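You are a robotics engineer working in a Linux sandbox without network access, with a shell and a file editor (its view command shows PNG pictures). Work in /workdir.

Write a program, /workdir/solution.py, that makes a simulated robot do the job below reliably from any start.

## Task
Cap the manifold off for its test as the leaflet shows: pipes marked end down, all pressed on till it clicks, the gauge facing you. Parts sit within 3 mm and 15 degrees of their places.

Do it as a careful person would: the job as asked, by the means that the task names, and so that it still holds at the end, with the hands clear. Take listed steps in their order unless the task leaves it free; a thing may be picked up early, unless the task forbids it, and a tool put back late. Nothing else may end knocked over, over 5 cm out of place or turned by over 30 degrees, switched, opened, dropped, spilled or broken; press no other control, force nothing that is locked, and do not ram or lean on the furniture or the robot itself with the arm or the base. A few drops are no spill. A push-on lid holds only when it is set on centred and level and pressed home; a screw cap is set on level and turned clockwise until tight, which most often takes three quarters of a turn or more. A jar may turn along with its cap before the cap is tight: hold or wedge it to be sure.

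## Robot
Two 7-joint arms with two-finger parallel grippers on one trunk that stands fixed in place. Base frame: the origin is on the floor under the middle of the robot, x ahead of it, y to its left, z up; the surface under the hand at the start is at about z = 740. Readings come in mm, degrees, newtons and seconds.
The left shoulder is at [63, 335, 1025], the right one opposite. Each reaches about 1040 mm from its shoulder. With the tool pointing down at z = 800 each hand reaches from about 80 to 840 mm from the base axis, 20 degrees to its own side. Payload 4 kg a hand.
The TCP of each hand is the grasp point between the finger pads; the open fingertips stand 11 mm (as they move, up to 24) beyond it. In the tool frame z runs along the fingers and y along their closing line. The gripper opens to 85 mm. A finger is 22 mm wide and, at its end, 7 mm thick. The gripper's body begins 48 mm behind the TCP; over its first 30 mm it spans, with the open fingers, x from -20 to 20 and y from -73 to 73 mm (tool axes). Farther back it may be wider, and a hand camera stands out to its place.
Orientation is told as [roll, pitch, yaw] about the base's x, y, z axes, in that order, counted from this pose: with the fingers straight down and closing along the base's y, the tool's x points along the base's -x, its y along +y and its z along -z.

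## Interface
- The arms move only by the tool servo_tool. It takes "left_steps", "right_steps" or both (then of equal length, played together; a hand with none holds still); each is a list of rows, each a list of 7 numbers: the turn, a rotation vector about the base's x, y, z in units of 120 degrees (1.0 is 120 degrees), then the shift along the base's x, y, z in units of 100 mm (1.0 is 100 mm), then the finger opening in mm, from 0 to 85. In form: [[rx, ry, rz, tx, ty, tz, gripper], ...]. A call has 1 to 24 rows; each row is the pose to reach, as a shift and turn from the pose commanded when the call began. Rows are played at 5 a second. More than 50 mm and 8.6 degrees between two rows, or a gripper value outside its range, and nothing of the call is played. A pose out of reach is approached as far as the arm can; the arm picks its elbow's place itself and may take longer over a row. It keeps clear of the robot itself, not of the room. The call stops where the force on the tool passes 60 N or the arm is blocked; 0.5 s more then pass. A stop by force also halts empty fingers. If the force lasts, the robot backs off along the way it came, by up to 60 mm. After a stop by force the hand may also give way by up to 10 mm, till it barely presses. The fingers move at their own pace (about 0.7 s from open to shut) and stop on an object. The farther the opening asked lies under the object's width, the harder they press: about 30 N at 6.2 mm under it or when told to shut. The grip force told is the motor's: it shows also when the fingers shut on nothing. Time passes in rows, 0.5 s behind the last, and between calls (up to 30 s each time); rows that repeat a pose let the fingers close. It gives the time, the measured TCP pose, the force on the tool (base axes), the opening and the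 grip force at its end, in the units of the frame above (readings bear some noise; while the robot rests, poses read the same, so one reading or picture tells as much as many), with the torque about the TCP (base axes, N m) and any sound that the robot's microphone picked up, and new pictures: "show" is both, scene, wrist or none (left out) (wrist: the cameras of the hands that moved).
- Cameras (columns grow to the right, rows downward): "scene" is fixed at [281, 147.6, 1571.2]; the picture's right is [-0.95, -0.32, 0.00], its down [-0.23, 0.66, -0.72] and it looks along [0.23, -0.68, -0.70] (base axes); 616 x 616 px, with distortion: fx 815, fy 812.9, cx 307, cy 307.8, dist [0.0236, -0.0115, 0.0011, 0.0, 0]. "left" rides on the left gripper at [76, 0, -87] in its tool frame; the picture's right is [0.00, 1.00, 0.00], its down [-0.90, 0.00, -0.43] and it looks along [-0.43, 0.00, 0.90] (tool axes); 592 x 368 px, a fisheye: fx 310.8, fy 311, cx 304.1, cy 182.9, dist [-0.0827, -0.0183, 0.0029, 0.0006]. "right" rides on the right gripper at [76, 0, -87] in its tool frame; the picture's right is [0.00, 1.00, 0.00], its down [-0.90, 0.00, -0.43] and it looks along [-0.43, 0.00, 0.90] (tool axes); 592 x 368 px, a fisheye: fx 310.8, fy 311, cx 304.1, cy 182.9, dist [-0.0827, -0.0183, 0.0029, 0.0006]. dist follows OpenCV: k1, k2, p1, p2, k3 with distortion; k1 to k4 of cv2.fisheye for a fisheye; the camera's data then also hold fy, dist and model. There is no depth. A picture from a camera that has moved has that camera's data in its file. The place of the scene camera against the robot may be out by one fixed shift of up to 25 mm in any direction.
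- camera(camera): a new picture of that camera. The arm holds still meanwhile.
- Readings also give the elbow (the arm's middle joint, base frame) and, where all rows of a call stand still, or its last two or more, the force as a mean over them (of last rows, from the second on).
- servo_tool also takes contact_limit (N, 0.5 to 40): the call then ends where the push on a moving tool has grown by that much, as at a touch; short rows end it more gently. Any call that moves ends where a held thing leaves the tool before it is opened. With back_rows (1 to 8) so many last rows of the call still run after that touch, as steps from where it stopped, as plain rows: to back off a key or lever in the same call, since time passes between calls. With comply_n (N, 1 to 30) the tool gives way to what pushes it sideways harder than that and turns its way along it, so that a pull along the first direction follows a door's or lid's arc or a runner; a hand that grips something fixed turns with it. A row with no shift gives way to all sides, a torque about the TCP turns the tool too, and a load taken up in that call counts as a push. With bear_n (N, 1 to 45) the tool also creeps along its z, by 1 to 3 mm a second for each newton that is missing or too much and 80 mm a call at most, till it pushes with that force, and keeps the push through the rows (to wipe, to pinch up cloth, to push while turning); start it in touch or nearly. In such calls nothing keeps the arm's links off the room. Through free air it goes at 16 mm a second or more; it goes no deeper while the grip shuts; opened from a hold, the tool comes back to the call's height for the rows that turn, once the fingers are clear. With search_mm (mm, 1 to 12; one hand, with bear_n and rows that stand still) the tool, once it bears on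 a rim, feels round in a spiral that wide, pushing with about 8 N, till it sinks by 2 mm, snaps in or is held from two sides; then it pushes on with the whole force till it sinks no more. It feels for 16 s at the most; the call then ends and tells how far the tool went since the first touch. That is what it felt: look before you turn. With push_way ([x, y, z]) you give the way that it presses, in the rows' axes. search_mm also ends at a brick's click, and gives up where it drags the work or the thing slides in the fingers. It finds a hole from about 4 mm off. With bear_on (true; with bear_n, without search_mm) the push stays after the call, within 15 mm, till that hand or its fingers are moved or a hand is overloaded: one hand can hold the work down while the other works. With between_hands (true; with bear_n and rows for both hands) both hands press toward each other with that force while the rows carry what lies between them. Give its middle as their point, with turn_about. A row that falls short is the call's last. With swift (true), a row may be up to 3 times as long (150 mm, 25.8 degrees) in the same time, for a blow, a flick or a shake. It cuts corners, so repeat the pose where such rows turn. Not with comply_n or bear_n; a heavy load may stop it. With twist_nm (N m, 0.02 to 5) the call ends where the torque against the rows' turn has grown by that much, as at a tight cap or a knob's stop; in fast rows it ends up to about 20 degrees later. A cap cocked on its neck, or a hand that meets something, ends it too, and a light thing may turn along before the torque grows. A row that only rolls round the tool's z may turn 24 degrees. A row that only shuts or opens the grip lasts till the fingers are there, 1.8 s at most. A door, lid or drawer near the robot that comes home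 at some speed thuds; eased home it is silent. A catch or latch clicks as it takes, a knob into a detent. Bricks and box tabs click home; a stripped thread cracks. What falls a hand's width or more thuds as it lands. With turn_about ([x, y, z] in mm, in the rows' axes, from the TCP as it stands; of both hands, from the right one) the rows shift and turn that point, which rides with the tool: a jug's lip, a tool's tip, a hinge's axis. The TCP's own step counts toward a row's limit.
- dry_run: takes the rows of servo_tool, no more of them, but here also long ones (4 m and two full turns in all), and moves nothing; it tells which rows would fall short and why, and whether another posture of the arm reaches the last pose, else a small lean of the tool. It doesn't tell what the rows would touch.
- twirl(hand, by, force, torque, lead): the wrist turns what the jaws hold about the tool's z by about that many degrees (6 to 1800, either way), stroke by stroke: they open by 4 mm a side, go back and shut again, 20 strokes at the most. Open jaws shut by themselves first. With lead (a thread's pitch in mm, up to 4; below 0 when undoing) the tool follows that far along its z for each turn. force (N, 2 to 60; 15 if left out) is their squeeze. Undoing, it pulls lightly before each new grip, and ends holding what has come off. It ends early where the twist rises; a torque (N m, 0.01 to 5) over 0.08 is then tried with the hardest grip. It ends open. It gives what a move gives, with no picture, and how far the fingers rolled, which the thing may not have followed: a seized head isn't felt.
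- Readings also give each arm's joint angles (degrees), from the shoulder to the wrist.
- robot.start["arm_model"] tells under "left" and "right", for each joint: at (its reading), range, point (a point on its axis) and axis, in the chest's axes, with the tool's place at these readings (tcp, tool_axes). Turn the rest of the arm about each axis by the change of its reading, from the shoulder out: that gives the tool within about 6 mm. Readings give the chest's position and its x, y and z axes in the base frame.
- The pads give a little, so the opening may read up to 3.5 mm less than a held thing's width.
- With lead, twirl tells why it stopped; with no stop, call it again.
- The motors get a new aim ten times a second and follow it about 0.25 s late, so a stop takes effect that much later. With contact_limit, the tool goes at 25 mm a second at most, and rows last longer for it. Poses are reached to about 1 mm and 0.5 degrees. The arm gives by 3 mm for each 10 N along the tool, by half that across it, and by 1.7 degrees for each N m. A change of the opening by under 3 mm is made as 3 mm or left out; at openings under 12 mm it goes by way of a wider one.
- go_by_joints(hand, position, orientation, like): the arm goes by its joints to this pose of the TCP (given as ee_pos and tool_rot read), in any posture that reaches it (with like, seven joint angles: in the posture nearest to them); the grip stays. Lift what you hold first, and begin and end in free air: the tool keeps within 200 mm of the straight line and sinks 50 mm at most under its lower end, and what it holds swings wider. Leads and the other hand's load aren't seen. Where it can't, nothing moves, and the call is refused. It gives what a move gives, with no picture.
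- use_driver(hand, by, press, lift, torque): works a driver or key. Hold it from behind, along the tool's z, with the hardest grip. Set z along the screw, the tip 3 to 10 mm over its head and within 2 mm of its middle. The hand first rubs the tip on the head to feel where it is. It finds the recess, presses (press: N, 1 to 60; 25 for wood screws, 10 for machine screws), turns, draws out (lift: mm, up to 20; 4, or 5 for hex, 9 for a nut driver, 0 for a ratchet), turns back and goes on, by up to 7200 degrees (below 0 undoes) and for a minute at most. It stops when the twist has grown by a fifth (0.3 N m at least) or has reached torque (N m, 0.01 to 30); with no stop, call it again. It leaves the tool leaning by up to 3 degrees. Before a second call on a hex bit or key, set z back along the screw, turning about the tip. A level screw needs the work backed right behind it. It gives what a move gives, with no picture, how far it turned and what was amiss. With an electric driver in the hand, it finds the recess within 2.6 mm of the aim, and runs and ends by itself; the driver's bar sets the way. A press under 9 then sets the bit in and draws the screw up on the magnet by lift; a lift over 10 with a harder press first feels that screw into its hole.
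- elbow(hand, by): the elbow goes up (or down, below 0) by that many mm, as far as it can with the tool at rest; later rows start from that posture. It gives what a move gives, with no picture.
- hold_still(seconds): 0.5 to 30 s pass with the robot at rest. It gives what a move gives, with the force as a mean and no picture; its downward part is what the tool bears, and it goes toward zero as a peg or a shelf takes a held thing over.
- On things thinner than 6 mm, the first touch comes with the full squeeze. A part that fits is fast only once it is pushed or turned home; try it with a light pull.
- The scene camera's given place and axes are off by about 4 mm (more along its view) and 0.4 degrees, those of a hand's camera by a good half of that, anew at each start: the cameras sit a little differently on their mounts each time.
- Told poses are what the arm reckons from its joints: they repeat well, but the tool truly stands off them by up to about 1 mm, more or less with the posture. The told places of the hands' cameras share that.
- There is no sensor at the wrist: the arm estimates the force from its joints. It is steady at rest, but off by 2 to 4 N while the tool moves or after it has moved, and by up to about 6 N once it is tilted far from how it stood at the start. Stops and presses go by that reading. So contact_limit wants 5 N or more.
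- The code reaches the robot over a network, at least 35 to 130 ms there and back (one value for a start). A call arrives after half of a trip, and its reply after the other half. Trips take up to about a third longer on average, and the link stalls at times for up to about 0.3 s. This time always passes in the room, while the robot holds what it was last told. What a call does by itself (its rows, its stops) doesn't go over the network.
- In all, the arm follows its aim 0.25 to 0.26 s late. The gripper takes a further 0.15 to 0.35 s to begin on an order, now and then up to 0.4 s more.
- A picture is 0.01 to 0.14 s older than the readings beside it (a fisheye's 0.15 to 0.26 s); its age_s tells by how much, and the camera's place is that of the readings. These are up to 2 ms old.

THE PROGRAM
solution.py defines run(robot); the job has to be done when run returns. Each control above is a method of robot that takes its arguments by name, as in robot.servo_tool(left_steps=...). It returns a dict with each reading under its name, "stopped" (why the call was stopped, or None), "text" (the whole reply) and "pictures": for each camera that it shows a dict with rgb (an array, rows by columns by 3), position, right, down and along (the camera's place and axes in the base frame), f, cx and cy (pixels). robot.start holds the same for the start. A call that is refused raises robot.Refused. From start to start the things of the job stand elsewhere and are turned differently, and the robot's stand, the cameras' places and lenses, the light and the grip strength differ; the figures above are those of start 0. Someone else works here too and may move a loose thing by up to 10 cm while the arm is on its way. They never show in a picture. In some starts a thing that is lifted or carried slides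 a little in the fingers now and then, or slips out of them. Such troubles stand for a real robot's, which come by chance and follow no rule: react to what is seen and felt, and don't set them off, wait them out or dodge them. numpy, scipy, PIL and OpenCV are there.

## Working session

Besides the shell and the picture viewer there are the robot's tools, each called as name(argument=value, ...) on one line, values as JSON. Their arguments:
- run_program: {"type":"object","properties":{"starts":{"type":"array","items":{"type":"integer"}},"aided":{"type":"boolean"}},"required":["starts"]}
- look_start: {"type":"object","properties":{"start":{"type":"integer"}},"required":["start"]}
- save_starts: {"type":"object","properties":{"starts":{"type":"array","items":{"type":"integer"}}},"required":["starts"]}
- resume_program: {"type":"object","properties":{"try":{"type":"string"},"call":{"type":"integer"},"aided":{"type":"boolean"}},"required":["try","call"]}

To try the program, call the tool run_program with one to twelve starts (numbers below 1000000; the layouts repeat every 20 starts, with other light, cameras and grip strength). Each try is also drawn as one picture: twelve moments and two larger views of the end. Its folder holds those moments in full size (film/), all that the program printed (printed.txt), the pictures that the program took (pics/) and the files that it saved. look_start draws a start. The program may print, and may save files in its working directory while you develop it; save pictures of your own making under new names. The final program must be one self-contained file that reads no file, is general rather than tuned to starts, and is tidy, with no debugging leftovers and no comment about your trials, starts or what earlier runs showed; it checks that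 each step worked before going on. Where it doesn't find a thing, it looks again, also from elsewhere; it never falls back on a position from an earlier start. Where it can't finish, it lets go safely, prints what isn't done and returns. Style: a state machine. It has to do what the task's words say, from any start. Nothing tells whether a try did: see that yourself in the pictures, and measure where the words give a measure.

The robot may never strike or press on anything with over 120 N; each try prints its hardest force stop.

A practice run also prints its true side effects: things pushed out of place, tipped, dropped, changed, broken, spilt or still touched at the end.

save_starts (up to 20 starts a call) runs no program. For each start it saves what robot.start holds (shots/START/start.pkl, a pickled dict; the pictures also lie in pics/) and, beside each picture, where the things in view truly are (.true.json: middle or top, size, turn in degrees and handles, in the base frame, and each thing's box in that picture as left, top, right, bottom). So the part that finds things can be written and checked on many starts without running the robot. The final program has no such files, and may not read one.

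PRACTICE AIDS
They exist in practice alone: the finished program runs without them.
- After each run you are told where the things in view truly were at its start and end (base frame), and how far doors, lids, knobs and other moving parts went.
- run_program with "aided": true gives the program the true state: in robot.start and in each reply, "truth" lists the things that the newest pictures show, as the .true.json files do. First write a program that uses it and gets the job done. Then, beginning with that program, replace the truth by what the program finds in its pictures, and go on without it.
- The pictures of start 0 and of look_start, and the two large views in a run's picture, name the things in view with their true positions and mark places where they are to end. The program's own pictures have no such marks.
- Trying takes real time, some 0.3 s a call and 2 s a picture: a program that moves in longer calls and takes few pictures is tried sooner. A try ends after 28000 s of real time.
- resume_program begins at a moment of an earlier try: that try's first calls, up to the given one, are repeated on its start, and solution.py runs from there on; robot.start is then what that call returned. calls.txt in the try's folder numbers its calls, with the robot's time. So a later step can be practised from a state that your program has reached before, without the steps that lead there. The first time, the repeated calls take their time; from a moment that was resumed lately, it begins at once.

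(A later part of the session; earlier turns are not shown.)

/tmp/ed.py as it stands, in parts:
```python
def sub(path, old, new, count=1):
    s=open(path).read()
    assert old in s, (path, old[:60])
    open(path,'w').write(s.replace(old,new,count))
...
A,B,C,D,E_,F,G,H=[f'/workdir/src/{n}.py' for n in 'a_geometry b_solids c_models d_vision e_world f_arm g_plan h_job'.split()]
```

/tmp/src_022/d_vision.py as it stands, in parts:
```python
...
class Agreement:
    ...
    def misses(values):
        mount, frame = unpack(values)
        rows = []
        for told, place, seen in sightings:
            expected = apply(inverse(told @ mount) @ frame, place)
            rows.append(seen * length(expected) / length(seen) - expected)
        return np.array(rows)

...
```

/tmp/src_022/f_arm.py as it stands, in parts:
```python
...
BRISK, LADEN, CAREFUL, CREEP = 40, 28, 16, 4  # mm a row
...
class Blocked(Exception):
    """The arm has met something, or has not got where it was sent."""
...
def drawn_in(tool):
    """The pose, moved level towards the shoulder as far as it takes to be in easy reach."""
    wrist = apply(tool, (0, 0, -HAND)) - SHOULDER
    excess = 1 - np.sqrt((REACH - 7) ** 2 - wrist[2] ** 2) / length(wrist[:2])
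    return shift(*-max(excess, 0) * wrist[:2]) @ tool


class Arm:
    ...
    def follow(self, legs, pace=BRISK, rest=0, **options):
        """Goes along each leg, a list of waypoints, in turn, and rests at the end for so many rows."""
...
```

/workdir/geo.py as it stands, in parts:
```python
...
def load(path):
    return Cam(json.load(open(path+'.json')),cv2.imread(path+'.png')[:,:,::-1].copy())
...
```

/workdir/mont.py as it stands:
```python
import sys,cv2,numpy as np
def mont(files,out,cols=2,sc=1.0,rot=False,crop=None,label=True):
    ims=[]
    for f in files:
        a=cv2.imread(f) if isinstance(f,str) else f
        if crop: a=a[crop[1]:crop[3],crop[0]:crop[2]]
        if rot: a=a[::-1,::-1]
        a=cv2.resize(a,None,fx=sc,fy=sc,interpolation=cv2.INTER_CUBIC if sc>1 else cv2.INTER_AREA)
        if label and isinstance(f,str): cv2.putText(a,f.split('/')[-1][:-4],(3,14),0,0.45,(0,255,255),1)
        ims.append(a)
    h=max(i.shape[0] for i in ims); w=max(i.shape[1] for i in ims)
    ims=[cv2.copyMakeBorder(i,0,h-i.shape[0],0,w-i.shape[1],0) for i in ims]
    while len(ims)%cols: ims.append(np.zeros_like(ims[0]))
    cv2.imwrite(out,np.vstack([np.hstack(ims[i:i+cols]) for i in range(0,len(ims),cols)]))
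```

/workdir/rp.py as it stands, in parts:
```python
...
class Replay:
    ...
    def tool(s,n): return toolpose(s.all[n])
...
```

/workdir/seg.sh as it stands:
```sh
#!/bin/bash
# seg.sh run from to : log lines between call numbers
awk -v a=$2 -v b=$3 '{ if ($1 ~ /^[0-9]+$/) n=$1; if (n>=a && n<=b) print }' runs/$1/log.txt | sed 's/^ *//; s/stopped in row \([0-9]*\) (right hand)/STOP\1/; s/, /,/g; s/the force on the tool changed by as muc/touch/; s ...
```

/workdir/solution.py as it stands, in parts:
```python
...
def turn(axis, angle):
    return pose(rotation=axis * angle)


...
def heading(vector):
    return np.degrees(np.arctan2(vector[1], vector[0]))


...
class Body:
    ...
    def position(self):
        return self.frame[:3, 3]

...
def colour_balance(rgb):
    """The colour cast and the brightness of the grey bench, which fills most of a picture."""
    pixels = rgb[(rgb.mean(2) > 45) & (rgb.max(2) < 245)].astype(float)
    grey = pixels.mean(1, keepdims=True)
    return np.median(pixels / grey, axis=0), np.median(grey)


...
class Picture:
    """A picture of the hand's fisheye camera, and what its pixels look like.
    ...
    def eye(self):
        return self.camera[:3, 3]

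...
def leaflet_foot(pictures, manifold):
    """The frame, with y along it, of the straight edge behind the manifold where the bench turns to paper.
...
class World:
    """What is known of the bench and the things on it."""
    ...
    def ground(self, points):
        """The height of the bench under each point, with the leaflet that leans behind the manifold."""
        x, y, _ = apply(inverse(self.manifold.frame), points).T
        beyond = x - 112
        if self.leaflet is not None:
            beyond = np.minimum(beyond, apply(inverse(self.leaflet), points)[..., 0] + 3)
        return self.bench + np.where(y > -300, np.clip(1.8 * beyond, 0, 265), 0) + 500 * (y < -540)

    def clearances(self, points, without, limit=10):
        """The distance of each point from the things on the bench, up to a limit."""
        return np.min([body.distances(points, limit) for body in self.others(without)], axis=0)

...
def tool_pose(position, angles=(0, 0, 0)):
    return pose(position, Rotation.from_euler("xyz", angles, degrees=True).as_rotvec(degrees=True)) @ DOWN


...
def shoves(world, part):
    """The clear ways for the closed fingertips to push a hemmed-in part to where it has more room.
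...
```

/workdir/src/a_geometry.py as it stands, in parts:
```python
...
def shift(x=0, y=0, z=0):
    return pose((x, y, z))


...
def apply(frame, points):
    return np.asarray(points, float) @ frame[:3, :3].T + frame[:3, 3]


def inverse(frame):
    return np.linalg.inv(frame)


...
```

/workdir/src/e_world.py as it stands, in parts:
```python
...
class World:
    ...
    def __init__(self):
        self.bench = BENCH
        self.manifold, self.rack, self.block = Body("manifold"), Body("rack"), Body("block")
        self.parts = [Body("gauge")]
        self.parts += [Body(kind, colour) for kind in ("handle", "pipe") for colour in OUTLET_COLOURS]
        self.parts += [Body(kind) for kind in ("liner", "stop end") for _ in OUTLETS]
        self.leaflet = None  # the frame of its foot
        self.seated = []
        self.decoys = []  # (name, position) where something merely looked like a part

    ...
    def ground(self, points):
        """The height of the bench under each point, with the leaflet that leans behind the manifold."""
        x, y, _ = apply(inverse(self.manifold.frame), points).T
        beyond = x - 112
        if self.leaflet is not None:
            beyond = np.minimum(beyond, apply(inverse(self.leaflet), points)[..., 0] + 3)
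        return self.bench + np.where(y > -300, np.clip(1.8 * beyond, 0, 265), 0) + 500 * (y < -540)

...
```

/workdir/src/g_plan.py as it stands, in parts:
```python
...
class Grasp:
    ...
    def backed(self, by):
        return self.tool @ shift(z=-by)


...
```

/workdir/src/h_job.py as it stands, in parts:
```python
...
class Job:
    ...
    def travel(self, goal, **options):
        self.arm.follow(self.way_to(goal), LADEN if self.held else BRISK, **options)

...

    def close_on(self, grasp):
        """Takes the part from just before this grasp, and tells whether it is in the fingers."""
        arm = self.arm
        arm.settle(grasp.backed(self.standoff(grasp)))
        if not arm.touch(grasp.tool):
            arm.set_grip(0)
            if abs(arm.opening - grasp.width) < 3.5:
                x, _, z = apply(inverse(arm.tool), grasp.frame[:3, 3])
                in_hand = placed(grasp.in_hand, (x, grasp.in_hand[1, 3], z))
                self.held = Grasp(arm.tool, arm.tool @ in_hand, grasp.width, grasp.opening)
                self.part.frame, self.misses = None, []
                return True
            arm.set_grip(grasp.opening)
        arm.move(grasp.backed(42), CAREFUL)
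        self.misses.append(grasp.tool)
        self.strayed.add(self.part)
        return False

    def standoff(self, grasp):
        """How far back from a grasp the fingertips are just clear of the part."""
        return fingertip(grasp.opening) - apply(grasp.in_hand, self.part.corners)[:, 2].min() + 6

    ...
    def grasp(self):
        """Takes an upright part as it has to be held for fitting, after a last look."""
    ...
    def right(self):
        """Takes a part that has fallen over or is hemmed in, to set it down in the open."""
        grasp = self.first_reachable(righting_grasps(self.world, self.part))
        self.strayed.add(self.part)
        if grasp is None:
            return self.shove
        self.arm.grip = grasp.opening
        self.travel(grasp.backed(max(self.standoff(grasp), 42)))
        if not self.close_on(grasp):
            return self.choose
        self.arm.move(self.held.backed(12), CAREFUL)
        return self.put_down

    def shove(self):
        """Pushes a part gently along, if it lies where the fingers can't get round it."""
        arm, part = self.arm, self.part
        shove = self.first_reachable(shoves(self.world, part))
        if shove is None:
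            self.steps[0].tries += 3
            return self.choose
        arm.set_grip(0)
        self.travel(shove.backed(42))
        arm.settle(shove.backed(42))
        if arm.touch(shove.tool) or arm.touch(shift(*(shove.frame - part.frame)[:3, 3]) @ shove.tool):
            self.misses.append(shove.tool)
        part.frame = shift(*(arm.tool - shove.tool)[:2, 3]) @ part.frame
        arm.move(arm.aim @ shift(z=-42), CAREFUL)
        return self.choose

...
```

View /workdir/v/a2.png

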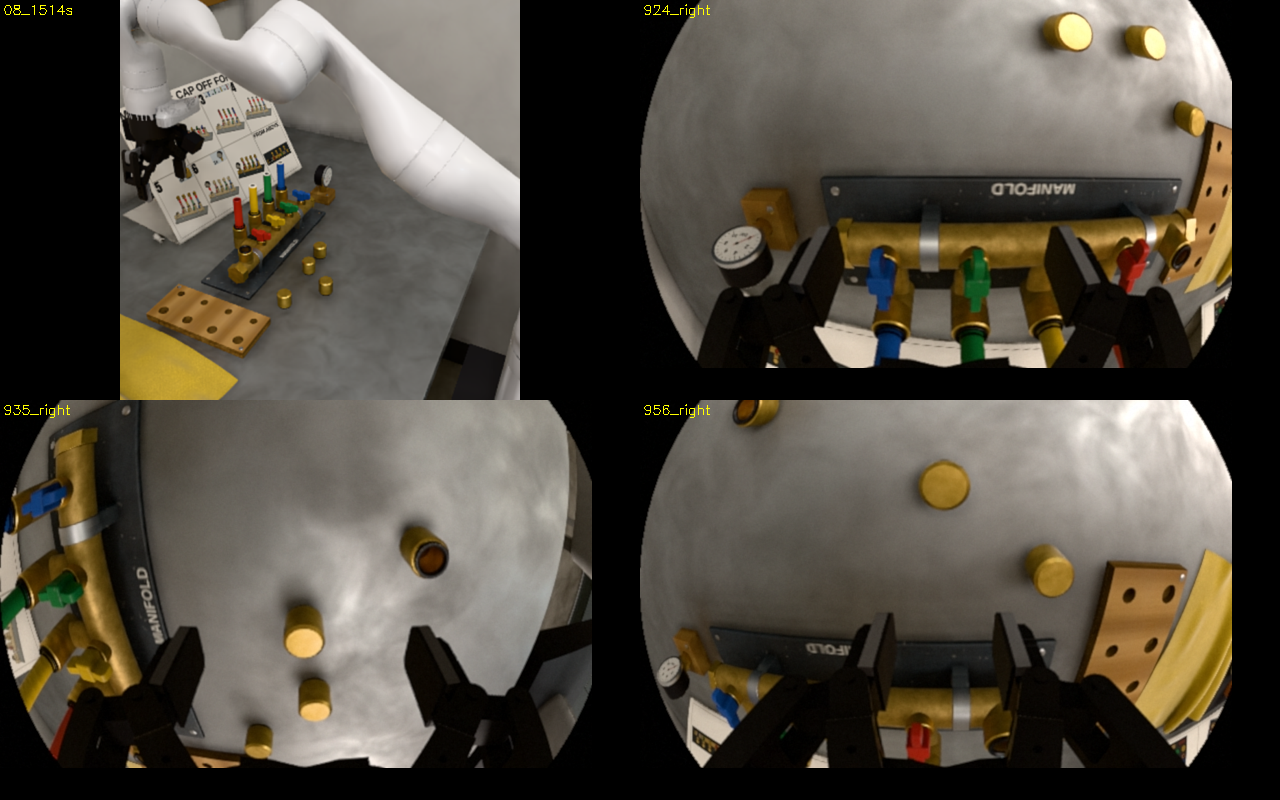

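```bash
cd /workdir && python3 -c "
from mont import mont
import glob,json
fs=sorted(glob.glob('runs/023_start127/pics/*_right.json'),key=lambda f:int(f.split('/')[-1].split('_')[0]))
sel=[]
for f in fs:
    d=json.load(open(f)); p=d['position']
    if p[1]>-200 and p[0]>560: sel.append(f[:-4]+'png'); print(f.split('/')[-1],[round(v) for v in p],end='; ')
mont([sel[0],sel[len(sel)//3],sel[-3],sel[-1]],'v/a2.png',2)
"
```

```text
818_right.json [643, -139, 1020]; 825_right.json [571, -73, 955]; 827_right.json [690, 45, 955]; 830_right.json [639, -79, 954]; 832_right.json [653, -117, 954]; 840_right.json [650, -114, 966]; 850_right.json [651, -113, 968]; 860_right.json [654, -124, 967]; 870_right.json [651, -123, 967]; 879_right.json [654, -124, 966]; 890_right.json [656, -130, 967]; 899_right.json [653, -122, 967]; 
```

View /workdir/v/a2.png

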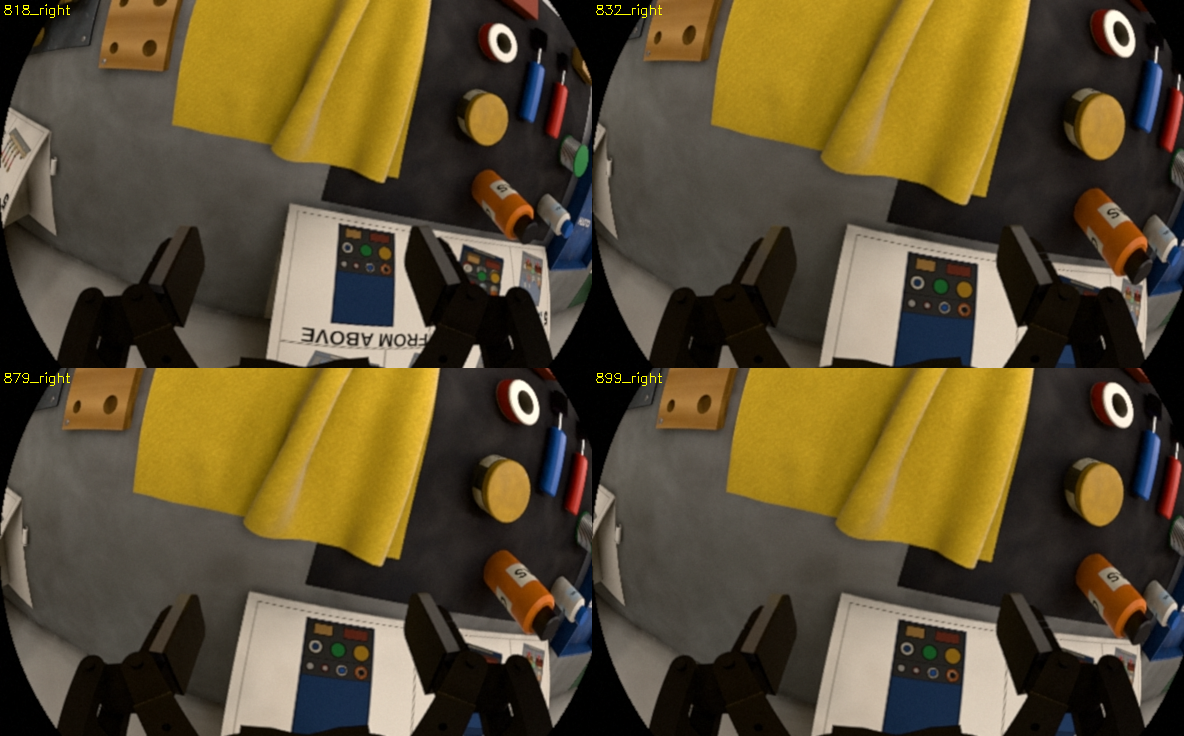

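```bash
cd /workdir && for s in 124 126 127 129 132 136; do echo "== $s"; awk '/^SHOVE/{printf "%s:", $0; on=1; next} on && /contact_limit/{printf " [%s %s %s %s]", $4,$5,$6, ($0 ~ /stopped/ ? "STOP":"")} on && /^[A-Z]/{print ""; on=0}' runs/023_start$s/log.txt; done; ./seg.sh 023_start132 1040 1130 130 | grep -v "show=wrist" | head -70
```

```text
== 124
SHOVE liner:
SHOVE liner:
SHOVE liner:
SHOVE stop end:
SHOVE stop end:
SHOVE stop end:
SHOVE stop end:
== 126
SHOVE liner:
SHOVE liner:
SHOVE liner:
== 127
SHOVE stop end:
SHOVE stop end:
== 129
SHOVE stop end:
SHOVE stop end:
SHOVE stop end:
== 132
SHOVE liner: [[735.4, -502.6, 771.0] ] [[735.8, -472.3, 771.9] ]
SHOVE liner: [[717.6, -461.3, 770.7] ] [[725.8, -432.9, 770.8] ]
== 136
SHOVE yellow pipe: [[666.0, -369.2, 771.8] ] [[602.2, -368.1, 772.7] STOP]
SHOVE yellow pipe: [[602.9, -367.4, 771.9] ] [[595.9, -365.5, 773.3] STOP]
SHOVE yellow pipe: [[599.8, -367.6, 773.1] ] [[597.1, -366.0, 772.8] STOP]
SHOVE yellow pipe:
SHOVE yellow pipe:
SHOVE liner: [[645.6, -462.5, 772.6] ] [[635.9, -460.4, 772.3] STOP]
SHOVE liner:
SHOVE liner:
SHOVE liner:
agree examine [0.81,0.52,0.12] [736.1,-468.9,755.3]
agree examine [0.8,0.51,0.12] [736.2,-468.7,754.6]
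agree examine [0,0,1] [645.9,-488.7,760.8]
agree examine [0.99,0.25,0] [688.3,-526.6,752.3]
agree examine [0.99,0.26,0] [688.4,-526.7,751.1]
agree examine [0.99,0.26,0] [688.6,-526.6,750.8]
agree examine [0.98,0.18,0.01] [687.7,-526.7,752.3]
agree examine [0.99,0.11,0.02] [688.1,-524.1,747.4]
agree examine [0.98,0.09,0.02] [687.6,-521.8,747.4]
TRUTH [([689,-527,751],152,180),([652,-499,752],-171,90),([737,-481,747],94,85)]
at [687.9,-526.7,752.3] lean 180 hd 5 -> search
cpu 4.8
SEARCH liner
1045 19  [721.6,-537.9,913.1] [-0.2,0,39.2] F [2,1,-0] w 85.3 t 2262.7  
at [734.8,-480.2,747.4] lean 85 hd -84 -> locate
cpu 2.7
LOCATE liner
agree examine [0.96,0.55,0.01] [735.9,-480.2,747.4]
TRUTH [([689,-527,751],152,180),([652,-499,752],-171,90),([737,-481,747],94,85)]
at [735.9,-480.2,747.4] lean 85 hd -88 -> grasp
cpu 5.2
GRASP liner
RIGHT liner
SHOVE liner
1060 2  [693.3,-467.8,830.6] [-0.1,-0.2,-17] F [1,-0,-0] w 0 t 2294.1  
1061 16  [735.2,-502.9,813.8] [-0.1,-0.1,90.2] F [0,0,-1] w 0 t 2298.1  
1062 11 contact_limit=8 [735.4,-502.6,771] [-0.1,0,90.2] F [1,-1,-2] w 0 t 2300.9  
1063 8 contact_limit=8 [735.8,-472.3,771.9] [-0.2,0,90.2] F [2,-1,-2] w 0 t 2303.1  
1064 3  [735.2,-473.3,813.3] [-0.1,0,90.2] F [2,-1,-2] w 0 t 2304.3  
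LOCATE liner
agree examine [0.93,0.58,0] [726.8,-436.7,748.1]
TRUTH [([689,-527,751],152,180),([652,-499,752],-171,90),([727,-439,747],127,85)]
at [726.8,-436.7,748.1] lean 111.2 hd 35.6 -> grasp
cpu 5.4
GRASP liner
RIGHT liner
1073 dry right hand would fall short: row 6,7,8,9,10 (row 6: joint 7 at its end (1 is at the shoulder); short by 7 mm and 155 degr
1075 9  [722.7,-421.1,811.4] [-13.1,0.2,28] F [0,-2,-2] w 22.9 t 2330.1  
1076 5  [725.4,-427.3,786.3] [-13.1,0.2,28] F [0,-1,-0] w 22.9 t 2331.8  
1077 4 contact_limit=8 [728,-430.3,771.1] [-13.1,0.1,27.9] F [-1,-1,-0] w 22.9 t 2333.3  
1078 2  [728,-430,770.8] [-13.1,0.2,28] F [-1,-1,-0] w 15.1 t 2334.9  
1079 2  [728,-430,770.8] [-13.1,0.2,28] F [-1,-1,-0] w 22.9 t 2336.3  
1080 3  [722.7,-422.2,812] [-13.1,0.2,28] F [1,0,-1] w 22.9 t 2337.6  
LOCATE liner
agree examine [0.92,0.52,0] [725,-435.9,746.7]
TRUTH [([689,-527,751],152,180),([652,-499,752],-171,90),([725,-437,747],-156,85)]
at [725,-435.9,746.7] lean 76.6 hd -66.5 -> grasp
cpu 5.4
GRASP liner
RIGHT liner
SHOVE liner
1090 2  [745.8,-433.6,923.6] [0,0.1,-180] F [1,0,-2] w 0 t 2360.7  
1091 16  [717.5,-460.9,813.1] [0,0,75.2] F [2,0,-0] w 0 t 2364.8  
1092 11 contact_limit=8 [717.6,-461.3,770.7] [0.1,0,75.3] F [2,-0,-0] w 0 t 2367.6  
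1093 8 contact_limit=8 [725.8,-432.9,770.8] [0,0.1,75.3] F [2,-2,-1] w 0 t 2369.8  
1094 3  [725.4,-432.4,812.8] [0,0.1,75.2] F [1,-0,-2] w 0 t 2371  
LOCATE liner
agree examine [0.8,0.59,0] [653.1,-497.6,751.3]
TRUTH [([689,-527,751],152,180),([652,-499,752],-171,90),([718,-409,747],-51,85)]
at [653.1,-497.6,751.3] lean 103.7 hd 57.4 -> choose
cpu 4.6
LOCATE liner
1104 19  [713.5,-477.5,856] [0.2,-0.1,39.3] F [3,-1,-1] w 85.3 t 2394.9  
agree examine [0,0,1] [645.1,-489.4,808.8]
agree examine [0,0,1] [635.5,-492.9,758.3]
agree examine [0,0,1] [635.5,-492.9,760.3]
agree examine [0,0,1] [641.1,-495.6,808.8]
agree examine [0.33,0.45,0.1] [650.5,-486.4,763.6]
agree examine [0.1,0.36,0.11] [637,-494.3,758.3]
agree examine [0.52,0.3,0.03] [649.5,-495.2,753.4]
```

```bash
cd /workdir && cat ed.py | head -30 && python3 - <<'E'
from ed import *
sub(E_,'''        """The height of the bench under each point, with the leaflet that leans behind the manifold."""
        x, y, _ = apply(inverse(self.manifold.frame), points).T
        beyond = x - 112
        if self.leaflet is not None:
            beyond = np.minimum(beyond, apply(inverse(self.leaflet), points)[..., 0] + 3)
''','''        """The height of the bench under each point, with the leaflets that lean along its back."""
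        x, y, _ = apply(inverse(self.manifold.frame), points).T
        beyond = x - 112
        if self.leaflet is not None:
            past_foot = apply(inverse(self.leaflet), points)[..., 0] + 3
            beyond = np.where(y < 320, np.minimum(beyond, past_foot), beyond)
''')
sub(E_,"self.leaflet = None  # the frame of its foot","self.leaflet = None  # the frame of the foot of the one behind the manifold")
sub(H,'''    def close_on(self, grasp):
''','''    def feel_towards(self, grasp, back):
        """Goes to so far back from a grasp, the last of the way by touch: anything may stand round a stray part."""
        far = grasp.backed(max(back, 42))
        self.travel(drawn_in(shift(z=40) @ far), rest=2)
        if self.arm.follow([[far], [grasp.backed(back)]], CREEP, contact_limit=8):
            self.misses.append(grasp.tool)
            raise Blocked("something is in the way")

    def close_on(self, grasp):
''')
sub(H,"        self.travel(grasp.backed(max(self.standoff(grasp), 42)))\n","        self.feel_towards(grasp, self.standoff(grasp))\n")
sub(H,"        self.travel(shove.backed(42))\n","        self.feel_towards(shove, 42)\n")
E
./build.sh && python3 lint.py; grep -n "_LIMIT" devhook.py | head -2; cat build.sh
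```

```text
def sub(path, old, new, count=1):
    s=open(path).read()
    assert old in s, (path, old[:60])
    open(path,'w').write(s.replace(old,new,count))
def between(path, start, end, new):
    s=open(path).read(); a=s.index(start); b=s.index(end,a) if end else len(s)
    open(path,'w').write(s[:a]+new+s[b:])
A,B,C,D,E_,F,G,H=[f'/workdir/src/{n}.py' for n in 'a_geometry b_solids c_models d_vision e_world f_arm g_plan h_job'.split()]
1665 solution.py
[]
8:_T0, _LIMIT, _CALLS = _time.time(), 3600, 2200
13:            if _time.time() - _T0 > _LIMIT or s.n > _CALLS: raise KeyboardInterrupt('guard')
#!/bin/bash
cd /workdir; cat src/[a-y]_*.py > solution.py
[ "$1" = dev ] && cat devhook.py $2 >> solution.py
python3 -c "import ast;ast.parse(open('solution.py').read())"; wc -l solution.py
```

```bash
cd /workdir && cp solution.py /tmp/final_candidate_024.py && rm -rf /tmp/src_024 && cp -r src /tmp/src_024 && sed -i 's/_time.time(), 3600, 2200/_time.time(), 1500, 2200/' devhook.py && ./build.sh dev drophook.py
```

```text
1774 solution.py
```

run_program(starts=[143,147,150,154,158], aided=true)

```text
start 143: the program ran to its end; ended at 887 s after 427 calls; force stops 0; side effects: none; picture: runs/024_start143/film.png
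truly, at the start (base frame, mm): white pipe liner middle [507.0, -334.0, 757.0], turned 90.0 degrees; white pipe liner middle [559.0, -334.0, 757.0], turned 90.0 degrees; white pipe liner middle [611.0, -334.0, 757.0], turned 90.0 degrees; white pipe liner middle [663.0, -334.0, 757.0], turned 90.0 degrees; red valve handle middle [399.0, -642.0, 750.0], turned -98.0 degrees; red pipe tail middle [559.0, -286.0, 789.0], turned 90.0 degrees; push-fit stop end middle [381.0, -482.0, 754.0], turned 111.0 degrees; yellow valve handle middle [461.0, -619.0, 750.0], turned -102.0 degrees; yellow pipe tail middle [663.0, -286.0, 789.0], turned 90.0 degrees; push-fit stop end middle [478.0, -458.0, 754.0], turned 85.0 degrees; green valve handle middle [510.0, -778.0, 750.0], turned -119.0 degrees; green pipe tail middle [507.0, -286.0, 789.0], turned 90.0 degrees; push-fit stop end middle [427.0, -542.0, 754.0], turned 110.0 degrees; blue valve handle middle [481.0, -710.0, 750.0], turned -62.0 degrees; blue pipe tail middle [611.0, -286.0, 789.0], turned 90.0 degrees; push-fit stop end middle [490.0, -509.0, 754.0], turned 92.0 degrees
truly, at the end (base frame, mm): white pipe liner middle [507.0, -334.0, 757.0], turned 90.0 degrees; white pipe liner middle [559.0, -334.0, 757.0], turned 90.0 degrees; white pipe liner middle [611.0, -334.0, 757.0], turned 90.0 degrees; white pipe liner middle [664.0, -336.0, 758.0], turned 90.0 degrees; red valve handle middle [583.0, -488.0, 812.0], turned -90.0 degrees; red pipe tail middle [457.0, -633.0, 783.0], turned 59.0 degrees; push-fit stop end middle [381.0, -482.0, 754.0], turned 111.0 degrees; yellow valve handle middle [583.0, -543.0, 812.0], turned -90.0 degrees; yellow pipe tail middle [633.0, -543.0, 839.0], turned 90.0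 degrees; push-fit stop end middle [478.0, -458.0, 754.0], turned 85.0 degrees; green valve handle middle [583.0, -598.0, 812.0], turned -90.0 degrees; green pipe tail middle [633.0, -598.0, 839.0], turned -27.0 degrees; push-fit stop end middle [427.0, -542.0, 754.0], turned 110.0 degrees; blue valve handle middle [583.0, -653.0, 812.0], turned -90.0 degrees; blue pipe tail middle [633.0, -653.0, 839.0], turned -57.0 degrees; push-fit stop end middle [489.0, -509.0, 754.0], turned 93.0 degrees
carry: The part has left the fingers. 
carry: The part has left the fingers. 
carry: The part has left the fingers. 
carry: The part has left the fingers. 
^^^^^^^^
  File "solution.py", line 1001, in follow
    return self.servo(poses, **options)
           ~~~~~~~~~~^^^^^^^^^^^^^^^^^^
  File "solution.py", line 976, in servo
    self.read(self.robot.servo_tool(right_steps=[self.row(each) for each in poses], **options))
              ~~~~~~~~~~~~~~~~~~~~~^^^^^^^^^^^^^^^^^^^^^^^^^^^^^^^^^^^^^^^^^^^^^^^^^^^^^^^^^^^
  File "solution.py", line 1678, in call
    if _time.time() - _T0 > _LIMIT or s.n > _CALLS: raise KeyboardInterrupt('guard')
                                                    ^^^^^^^^^^^^^^^^^^^^^^^^^^^^^^^^
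KeyboardInterrupt: guard

start 147: the program ran to its end; ended at 913 s after 449 calls; force stops 0; side effects: none; picture: runs/024_start147/film.png
truly, at the start (base frame, mm): white pipe liner middle [507.0, -334.0, 757.0], turned 90.0 degrees; white pipe liner middle [559.0, -334.0, 757.0], turned 90.0 degrees; white pipe liner middle [611.0, -334.0, 757.0], turned 90.0 degrees; white pipe liner middle [663.0, -334.0, 757.0], turned 90.0 degrees; red valve handle middle [419.0, -703.0, 750.0], turned -136.0 degrees; red pipe tail middle [559.0, -286.0, 789.0], turned 90.0 degrees; push-fit stop end middle [487.0, -406.0, 754.0], turned 127.0 degrees; yellow valve handle middle [435.0, -559.0, 750.0], turned -71.0 degrees; yellow pipe tail middle [663.0, -286.0, 789.0], turned 90.0 degrees; push-fit stop end middle [435.0, -471.0, 754.0], turned 85.0 degrees; green valve handle middle [571.0, -829.0, 750.0], turned -107.0 degrees; green pipe tail middle [507.0, -286.0, 789.0], turned 90.0 degrees; push-fit stop end middle [491.0, -509.0, 754.0], turned 70.0 degrees; blue valve handle middle [492.0, -646.0, 750.0], turned -72.0 degrees; blue pipe tail middle [611.0, -286.0, 789.0], turned 90.0 degrees; push-fit stop end middle [493.0, -563.0, 754.0], turned 72.0 degrees
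truly, at the end (base frame, mm): white pipe liner middle [507.0, -334.0, 757.0], turned 90.0 degrees; white pipe liner middle [634.0, -653.0, 871.0], turned 170.0 degrees; white pipe liner middle [690.0, -527.0, 747.0], turned 164.0 degrees; white pipe liner middle [663.0, -333.0, 757.0], turned 91.0 degrees; red valve handle middle [583.0, -488.0, 812.0], turned -90.0 degrees; red pipe tail middle [633.0, -488.0, 839.0], turned 121.0 degrees; push-fit stop end middle [487.0, -406.0, 754.0], turned 127.0 degrees; yellow valve handle middle [583.0, -543.0, 812.0], turned -89.0 degrees; yellow pipe tail middle [633.0, -543.0, 839.0], turned 38.0 degrees; push-fit stop end middle [435.0, -471.0, 754.0], turned 85.0 degrees; green valve handle middle [583.0, -598.0, 812.0], turned 90.0 degrees; green pipe tail middle [633.0, -598.0, 839.0], turned 90.0 degrees; push-fit stop end middle [491.0, -509.0, 754.0], turned 70.0 degrees; blue valve handle middle [583.0, -653.0, 812.0], turned -90.0 degrees; blue pipe tail middle [634.0, -653.0, 839.0], turned 82.0 degrees; push-fit stop end middle [493.0, -563.0, 754.0], turned 72.0 degrees
carry: The part has left the fingers. 
carry: The part has left the fingers. 
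carry: The part has left the fingers. 
carry: The part has left the fingers. 
carry: The part has left the fingers. 
p(0)
    ~~~~~~~~~~~~^^^
  File "solution.py", line 1024, in set_grip
    self.servo([self.aim] * 2)
    ~~~~~~~~~~^^^^^^^^^^^^^^^^
  File "solution.py", line 976, in servo
    self.read(self.robot.servo_tool(right_steps=[self.row(each) for each in poses], **options))
              ~~~~~~~~~~~~~~~~~~~~~^^^^^^^^^^^^^^^^^^^^^^^^^^^^^^^^^^^^^^^^^^^^^^^^^^^^^^^^^^^
  File "solution.py", line 1678, in call
    if _time.time() - _T0 > _LIMIT or s.n > _CALLS: raise KeyboardInterrupt('guard')
                                                    ^^^^^^^^^^^^^^^^^^^^^^^^^^^^^^^^
KeyboardInterrupt: guard

start 150: the program ran to its end; ended at 925 s after 460 calls; force stops 0; side effects: none; picture: runs/024_start150/film.png
truly, at the start (base frame, mm): white pipe liner middle [507.0, -334.0, 757.0], turned 90.0 degrees; white pipe liner middle [559.0, -334.0, 757.0], turned 90.0 degrees; white pipe liner middle [611.0, -334.0, 757.0], turned 90.0 degrees; white pipe liner middle [663.0, -334.0, 757.0], turned 70.0 degrees; red valve handle middle [429.0, -689.0, 750.0], turned -92.0 degrees; red pipe tail middle [559.0, -286.0, 789.0], turned 90.0 degrees; push-fit stop end middle [434.0, -421.0, 754.0], turned 91.0 degrees; yellow valve handle middle [488.0, -607.0, 750.0], turned -91.0 degrees; yellow pipe tail middle [663.0, -286.0, 789.0], turned 90.0 degrees; push-fit stop end middle [509.0, -432.0, 754.0], turned 84.0 degrees; green valve handle middle [496.0, -695.0, 750.0], turned -97.0 degrees; green pipe tail middle [507.0, -286.0, 789.0], turned 90.0 degrees; push-fit stop end middle [439.0, -484.0, 754.0], turned 84.0 degrees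; blue valve handle middle [487.0, -646.0, 750.0], turned -105.0 degrees; blue pipe tail middle [611.0, -286.0, 789.0], turned 90.0 degrees; push-fit stop end middle [492.0, -563.0, 754.0], turned 104.0 degrees
truly, at the end (base frame, mm): white pipe liner middle [507.0, -334.0, 757.0], turned 90.0 degrees; white pipe liner middle [633.0, -598.0, 871.0], turned 48.0 degrees; white pipe liner middle [631.0, -381.0, 751.0], turned -39.0 degrees; white pipe liner middle [663.0, -334.0, 757.0], turned 70.0 degrees; red valve handle middle [583.0, -488.0, 812.0], turned -90.0 degrees; red pipe tail middle [633.0, -488.0, 839.0], turned -150.0 degrees; push-fit stop end middle [434.0, -421.0, 754.0], turned 91.0 degrees; yellow valve handle middle [583.0, -543.0, 812.0], turned -90.0 degrees; yellow pipe tail middle [690.0, -548.0, 748.0], turned -161.0 degrees; push-fit stop end middle [509.0, -432.0, 754.0], turned 84.0 degrees; green valve handle middle [583.0, -598.0, 812.0], turned -90.0 degrees; green pipe tail middle [633.0, -598.0, 839.0], turned -60.0 degrees; push-fit stop end middle [439.0, -484.0, 754.0], turned 84.0 degrees; blue valve handle middle [583.0, -653.0, 812.0], turned -90.0 degrees; blue pipe tail middle [686.0, -623.0, 748.0], turned -153.0 degrees; push-fit stop end middle [492.0, -563.0, 754.0], turned 104.0 degrees
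carry: The part has left the fingers. 
carry: The part has left the fingers. 
carry: The part has left the fingers. 
carry: The part has left the fingers. 
carry: The part has left the fingers. 
carry: The part has left the fingers. 
tion.py", line 1340, in pictures_from
    if self.arm.can_follow(legs):
       ~~~~~~~~~~~~~~~~~~~^^^^^^
  File "solution.py", line 1031, in can_follow
    return "fall short" not in self.robot.dry_run(right_steps=[self.row(each) for each in poses[1:]])["text"]
                               ~~~~~~~~~~~~~~~~~~^^^^^^^^^^^^^^^^^^^^^^^^^^^^^^^^^^^^^^^^^^^^^^^^^^^^
  File "solution.py", line 1678, in call
    if _time.time() - _T0 > _LIMIT or s.n > _CALLS: raise KeyboardInterrupt('guard')
                                                    ^^^^^^^^^^^^^^^^^^^^^^^^^^^^^^^^
KeyboardInterrupt: guard

start 154: the program ran to its end; ended at 916 s after 461 calls; force stops 0; side effects: none; picture: runs/024_start154/film.png
truly, at the start (base frame, mm): white pipe liner middle [507.0, -334.0, 757.0], turned 90.0 degrees; white pipe liner middle [559.0, -334.0, 757.0], turned 90.0 degrees; white pipe liner middle [611.0, -334.0, 757.0], turned 90.0 degrees; white pipe liner middle [663.0, -334.0, 757.0], turned 90.0 degrees; red valve handle middle [429.0, -704.0, 750.0], turned -135.0 degrees; red pipe tail middle [559.0, -286.0, 789.0], turned 90.0 degrees; push-fit stop end middle [399.0, -502.0, 754.0], turned 75.0 degrees; yellow valve handle middle [428.0, -574.0, 750.0], turned -75.0 degrees; yellow pipe tail middle [663.0, -286.0, 789.0], turned 90.0 degrees; push-fit stop end middle [466.0, -434.0, 754.0], turned 101.0 degrees; green valve handle middle [432.0, -760.0, 750.0], turned -78.0 degrees; green pipe tail middle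 [507.0, -286.0, 789.0], turned 90.0 degrees; push-fit stop end middle [497.0, -509.0, 754.0], turned 66.0 degrees; blue valve handle middle [502.0, -655.0, 750.0], turned -85.0 degrees; blue pipe tail middle [611.0, -286.0, 789.0], turned 90.0 degrees; push-fit stop end middle [508.0, -564.0, 754.0], turned 110.0 degrees
truly, at the end (base frame, mm): white pipe liner middle [507.0, -334.0, 757.0], turned 90.0 degrees; white pipe liner middle [633.0, -652.0, 871.0], turned 137.0 degrees; white pipe liner middle [611.0, -424.0, 757.0], turned -80.0 degrees; white pipe liner middle [663.0, -334.0, 757.0], turned 91.0 degrees; red valve handle middle [583.0, -488.0, 812.0], turned -90.0 degrees; red pipe tail middle [633.0, -488.0, 839.0], turned 94.0 degrees; push-fit stop end middle [399.0, -502.0, 754.0], turned 75.0 degrees; yellow valve handle middle [583.0, -543.0, 812.0], turned -90.0 degrees; yellow pipe tail middle [633.0, -543.0, 839.0], turned -180.0 degrees; push-fit stop end middle [466.0, -434.0, 754.0], turned 101.0 degrees; green valve handle middle [583.0, -598.0, 812.0], turned -90.0 degrees; green pipe tail middle [633.0, -598.0, 839.0], turned -142.0 degrees; push-fit stop end middle [497.0, -509.0, 754.0], turned 66.0 degrees; blue valve handle middle [583.0, -653.0, 812.0], turned -89.0 degrees; blue pipe tail middle [633.0, -653.0, 839.0], turned 55.0 degrees; push-fit stop end middle [504.0, -632.0, 754.0], turned 100.0 degrees
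carry: The part has left the fingers. 
carry: The part has left the fingers. 
carry: The part has left the fingers. 
carry: The part has left the fingers. 
carry: The part has left the fingers. 
carry: The part has left the fingers. 
^^^^^^^^
  File "solution.py", line 1001, in follow
    return self.servo(poses, **options)
           ~~~~~~~~~~^^^^^^^^^^^^^^^^^^
  File "solution.py", line 976, in servo
    self.read(self.robot.servo_tool(right_steps=[self.row(each) for each in poses], **options))
              ~~~~~~~~~~~~~~~~~~~~~^^^^^^^^^^^^^^^^^^^^^^^^^^^^^^^^^^^^^^^^^^^^^^^^^^^^^^^^^^^
  File "solution.py", line 1678, in call
    if _time.time() - _T0 > _LIMIT or s.n > _CALLS: raise KeyboardInterrupt('guard')
                                                    ^^^^^^^^^^^^^^^^^^^^^^^^^^^^^^^^
KeyboardInterrupt: guard

start 158: the program ran to its end; ended at 947 s after 419 calls; force stops 0; side effects: none; picture: runs/024_start158/film.png
truly, at the start (base frame, mm): white pipe liner middle [507.0, -334.0, 757.0], turned 90.0 degrees; white pipe liner middle [559.0, -334.0, 757.0], turned 90.0 degrees; white pipe liner middle [611.0, -334.0, 757.0], turned 90.0 degrees; white pipe liner middle [663.0, -334.0, 757.0], turned 90.0 degrees; red valve handle middle [387.0, -606.0, 750.0], turned -98.0 degrees; red pipe tail middle [559.0, -286.0, 789.0], turned 90.0 degrees; push-fit stop end middle [461.0, -377.0, 754.0], turned 107.0 degrees; yellow valve handle middle [500.0, -605.0, 750.0], turned -110.0 degrees; yellow pipe tail middle [663.0, -286.0, 789.0], turned 90.0 degrees; push-fit stop end middle [500.0, -436.0, 754.0], turned 124.0 degrees; green valve handle middle [429.0, -657.0, 750.0], turned -88.0 degrees; green pipe tail middle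 [507.0, -286.0, 789.0], turned 90.0 degrees; push-fit stop end middle [443.0, -535.0, 754.0], turned 119.0 degrees; blue valve handle middle [499.0, -684.0, 750.0], turned -90.0 degrees; blue pipe tail middle [611.0, -286.0, 789.0], turned 90.0 degrees; push-fit stop end middle [495.0, -542.0, 754.0], turned 87.0 degrees
truly, at the end (base frame, mm): white pipe liner middle [507.0, -334.0, 757.0], turned 90.0 degrees; white pipe liner middle [501.0, -583.0, 747.0], turned 127.0 degrees; white pipe liner middle [611.0, -334.0, 757.0], turned 90.0 degrees; white pipe liner middle [663.0, -335.0, 757.0], turned 86.0 degrees; red valve handle middle [583.0, -488.0, 812.0], turned -90.0 degrees; red pipe tail middle [633.0, -488.0, 839.0], turned 90.0 degrees; push-fit stop end middle [461.0, -377.0, 754.0], turned 107.0 degrees; yellow valve handle middle [583.0, -543.0, 812.0], turned -89.0 degrees; yellow pipe tail middle [633.0, -543.0, 839.0], turned -65.0 degrees; push-fit stop end middle [500.0, -436.0, 754.0], turned 124.0 degrees; green valve handle middle [583.0, -598.0, 812.0], turned -90.0 degrees; green pipe tail middle [616.0, -565.0, 780.0], turned 105.0 degrees; push-fit stop end middle [443.0, -535.0, 754.0], turned 119.0 degrees; blue valve handle middle [583.0, -653.0, 812.0], turned -89.0 degrees; blue pipe tail middle [633.0, -653.0, 839.0], turned -129.0 degrees; push-fit stop end middle [495.0, -541.0, 754.0], turned 85.0 degrees
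carry: The part has left the fingers. 
carry: The part has left the fingers. 
carry: The part has left the fingers. 
carry: The part has left the fingers. 
carry: The part has left the fingers. 
right: The part has left the fingers. 
tion.py", line 1340, in pictures_from
    if self.arm.can_follow(legs):
       ~~~~~~~~~~~~~~~~~~~^^^^^^
  File "solution.py", line 1031, in can_follow
    return "fall short" not in self.robot.dry_run(right_steps=[self.row(each) for each in poses[1:]])["text"]
                               ~~~~~~~~~~~~~~~~~~^^^^^^^^^^^^^^^^^^^^^^^^^^^^^^^^^^^^^^^^^^^^^^^^^^^^
  File "solution.py", line 1678, in call
    if _time.time() - _T0 > _LIMIT or s.n > _CALLS: raise KeyboardInterrupt('guard')
                                                    ^^^^^^^^^^^^^^^^^^^^^^^^^^^^^^^^
KeyboardInterrupt: guard
```

```bash
cd /workdir && ./build.sh; python3 drops.py 024 all; grep -c "in the way" runs/024_*/printed.txt; grep -n "FAILED" runs/024_*/log.txt
```

```text
1665 solution.py
024_start143
   102 ok   blue pipe -7 ([513,-499,759],-121,106) SllgRDlgRDlgcip
   192 ok   green pipe -6 ([558,-509,788],97,156) SllgRDlgRDlgcip
   287 ok   yellow pipe -11 ([634,-321,762],-20,90) SlgRDlgRDlgcip
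   381 ok   red pipe -10 ([561,-304,787],90,29) SllgRDlg
024_start147
   123 ok   blue pipe -9 ([608,-461,787],100,28) SllgRDlgcip
   185 ok   green pipe -14 ([507,-286,789],90,0) Sllgcip
   228 ok   yellow pipe -10 ([629,-353,762],-178,90) SlgRDlgcip
   291 ok   red pipe -2 ([651,-482,854],83,29) pSlgRDlgcip
   351 ok   liner -8 ([520,-384,747],33,85) SlSlgRDlgRDlgcip
   448 ok   liner -3  
024_start150
   100 FAIL blue pipe -4 ([691,-620,748],-152,90) pSllgRVlgRVlgRV
   150 ok   green pipe -10 ([493,-401,748],91,90) SllgRDlgRDlgcip
   237 FAIL yellow pipe -3 ([690,-548,748],-161,90) pSllgRVlgRVlgRV
   288 ok   red pipe -10 ([593,-328,762],171,90) SlgRDlgcip
   344 ok   liner -9 ([559,-372,747],-64,85) SlSlgRDlgRDlgcip
   436 ok   liner -2 ([631,-381,751],-39,110) pSlSl
024_start154
   99 ok   blue pipe -15 ([610,-305,786],90,31) SllgRDlgcip
   161 ok   green pipe -12 ([535,-403,748],180,90) SlgRDlgRDlgcip
   238 ok   yellow pipe -10 ([636,-365,760],-90,99) SlgRDlgRDlgcip
   319 ok   red pipe -8 ([581,-346,797],90,0) Sllgcip
   363 ok   liner -4 ([509,-536,751],-97,0) pSlSlSlgcip
   425 ok   liner -7 ([611,-424,757],-80,180) SlSlSl
024_start158
   116 ok   blue pipe -13 ([616,-429,754],180,90) SlgRDlgRDlgcip
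   194 FAIL green pipe -3 ([616,-565,780],105,48) pSlgRVlgRVlgRV
   236 ok   yellow pipe -8 ([626,-318,762],-5,90) SlSlgRDlgcip
   303 ok   red pipe -10 ([558,-286,789],90,0) Sllgcip
   348 ok   liner -6 ([485,-564,747],-67,85) SlSllgRBSlgRll
{'pipe': [17, 20], 'liner': [7, 7]}
runs/024_start143/printed.txt:0
runs/024_start147/printed.txt:0
runs/024_start150/printed.txt:0
runs/024_start154/printed.txt:0
runs/024_start158/printed.txt:0
runs/024_start150/log.txt:203:FAILED blue pipe [690.0, -620.0, 748.0]
runs/024_start150/log.txt:395:FAILED yellow pipe [690.0, -549.0, 748.0]
runs/024_start158/log.txt:330:FAILED green pipe [616.0, -565.0, 779.0]
```

```bash
cd /workdir && cat > t16.py <<'E'
import sys,pickle,numpy as np,importlib.util
from solution import *
run_,call=sys.argv[1],int(sys.argv[2])
W=pickle.load(open(f'runs/{run_}/worlds.pkl','rb'))
print(sorted(W))
k=max(n for n in W if n<=call)
bodies,idx=W[k]
w=World()
for b,(kind,col,fr) in zip([w.manifold,w.rack,w.block,*w.parts],bodies): b.frame=fr
part=w.parts[idx]; w.bench=w.manifold.position[2]
R=pickle.load(open(f'runs/{run_}/replies.pkl','rb'))
bal=colour_balance(R[0]['pictures']['right']['rgb'])
pics=[Picture(r['pictures']['right'],tool_pose(r['right_ee_pos'],r['right_tool_rot']),r['right_gripper_width'],bal,np.eye(4)) for r in R[1:30] if isinstance(r,dict) and r.get('pictures')][:8]
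w.leaflet=leaflet_foot(pics,w.manifold.frame)
print(part,part.position.round(),part.frame[:3,2].round(2),'leaflet',w.leaflet[:3,3].round(),round(heading(w.leaflet[:3,0])))
corners=apply(part.frame,part.corners)
print('clear',w.clearances(corners,part).min(),'ground',w.ground(corners).max()-w.bench)
for bearing in range(0,360,15):
    out=[]
    for far in (30,50,80,120):
        path=np.outer(range(0,far+1,10),turn(Z,bearing)[:3,0]); swept=np.vstack([corners+s for s in path])
        out.append((round(w.clearances(swept,part).min(),1),round(w.ground(swept).max()-w.bench)))
    if out[0][0]>-4: print(bearing,out)
s=next(shoves(w,part),None); print(s and (s.tool[:3,3].round(),s.frame[:3,3].round()))
E
python3 t16.py 024_start150 140; python3 -c "
from mont import mont
import glob,json
fs=sorted(glob.glob('runs/024_start150/pics/*_right.png'),key=lambda f:int(f.split('/')[-1].split('_')[0]))
sel=[f for f in fs if 128<int(f.split('/')[-1].split('_')[0])<150]
mont(sel[:4],'v/a2.png',2)"
```

```text
[109, 117, 126, 134, 154, 162, 184, 205, 245, 253, 262, 271, 292, 311, 348, 359, 379, 403, 447, 458]
blue pipe [ 690. -620.  748.] [ 0.47 -0.88  0.  ] leaflet [ 583. -544.  740.] 0
clear 5.769637890337241 ground 39.696516280174365
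0 [(np.float64(5.8), 94), (np.float64(5.8), 130), (np.float64(5.8), 184), (np.float64(5.8), 256)]
15 [(np.float64(5.8), 92), (np.float64(5.8), 127), (np.float64(5.8), 179), (np.float64(5.8), 248)]
30 [(np.float64(5.8), 87), (np.float64(5.8), 118), (np.float64(5.8), 165), (np.float64(5.8), 227)]
45 [(np.float64(5.8), 78), (np.float64(5.8), 103), (np.float64(5.8), 142), (np.float64(5.8), 193)]
60 [(np.float64(5.8), 67), (np.float64(5.8), 85), (np.float64(5.8), 112), (np.float64(5.8), 148)]
75 [(np.float64(5.8), 54), (np.float64(5.8), 63), (np.float64(5.8), 77), (np.float64(5.8), 96)]
90 [(np.float64(5.8), 40), (np.float64(5.8), 40), (np.float64(5.8), 40), (np.float64(5.8), 40)]
105 [(np.float64(-0.9), 40), (np.float64(-2.9), 40), (np.float64(-2.9), 40), (np.float64(-2.9), 40)]
120 [(np.float64(-2.9), 40), (np.float64(-2.9), 40), (np.float64(-2.9), 40), (np.float64(-2.9), 40)]
135 [(np.float64(-2.9), 40), (np.float64(-2.9), 40), (np.float64(-2.9), 40), (np.float64(-2.9), 40)]
150 [(np.float64(-2.9), 40), (np.float64(-2.9), 40), (np.float64(-2.9), 40), (np.float64(-2.9), 40)]
165 [(np.float64(-2.9), 40), (np.float64(-2.9), 40), (np.float64(-2.9), 40), (np.float64(-4.4), 40)]
180 [(np.float64(-2.9), 40), (np.float64(-2.9), 40), (np.float64(-2.9), 40), (np.float64(-2.9), 40)]
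195 [(np.float64(-2.9), 40), (np.float64(-2.9), 40), (np.float64(-2.9), 40), (np.float64(-2.9), 40)]
210 [(np.float64(-2.9), 40), (np.float64(-2.9), 40), (np.float64(-2.9), 40), (np.float64(-4.3), 40)]
225 [(np.float64(-2.9), 40), (np.float64(-2.9), 40), (np.float64(-2.9), 40), (np.float64(-2.9), 40)]
240 [(np.float64(-2.9), 40), (np.float64(-2.9), 40), (np.float64(-2.9), 40), (np.float64(-2.9), 40)]
255 [(np.float64(-1.0), 40), (np.float64(-2.9), 40), (np.float64(-2.9), 40), (np.float64(-2.9), 40)]
270 [(np.float64(5.7), 40), (np.float64(5.7), 40), (np.float64(5.6), 40), (np.float64(5.5), 40)]
285 [(np.float64(5.8), 54), (np.float64(5.8), 63), (np.float64(5.8), 77), (np.float64(5.8), 95)]
300 [(np.float64(5.8), 67), (np.float64(5.8), 85), (np.float64(5.8), 111), (np.float64(5.8), 147)]
315 [(np.float64(5.8), 78), (np.float64(5.8), 103), (np.float64(5.8), 141), (np.float64(5.8), 192)]
330 [(np.float64(5.8), 86), (np.float64(5.8), 118), (np.float64(5.8), 164), (np.float64(5.8), 226)]
345 [(np.float64(5.8), 92), (np.float64(5.8), 127), (np.float64(5.8), 179), (np.float64(5.8), 248)]
None
```

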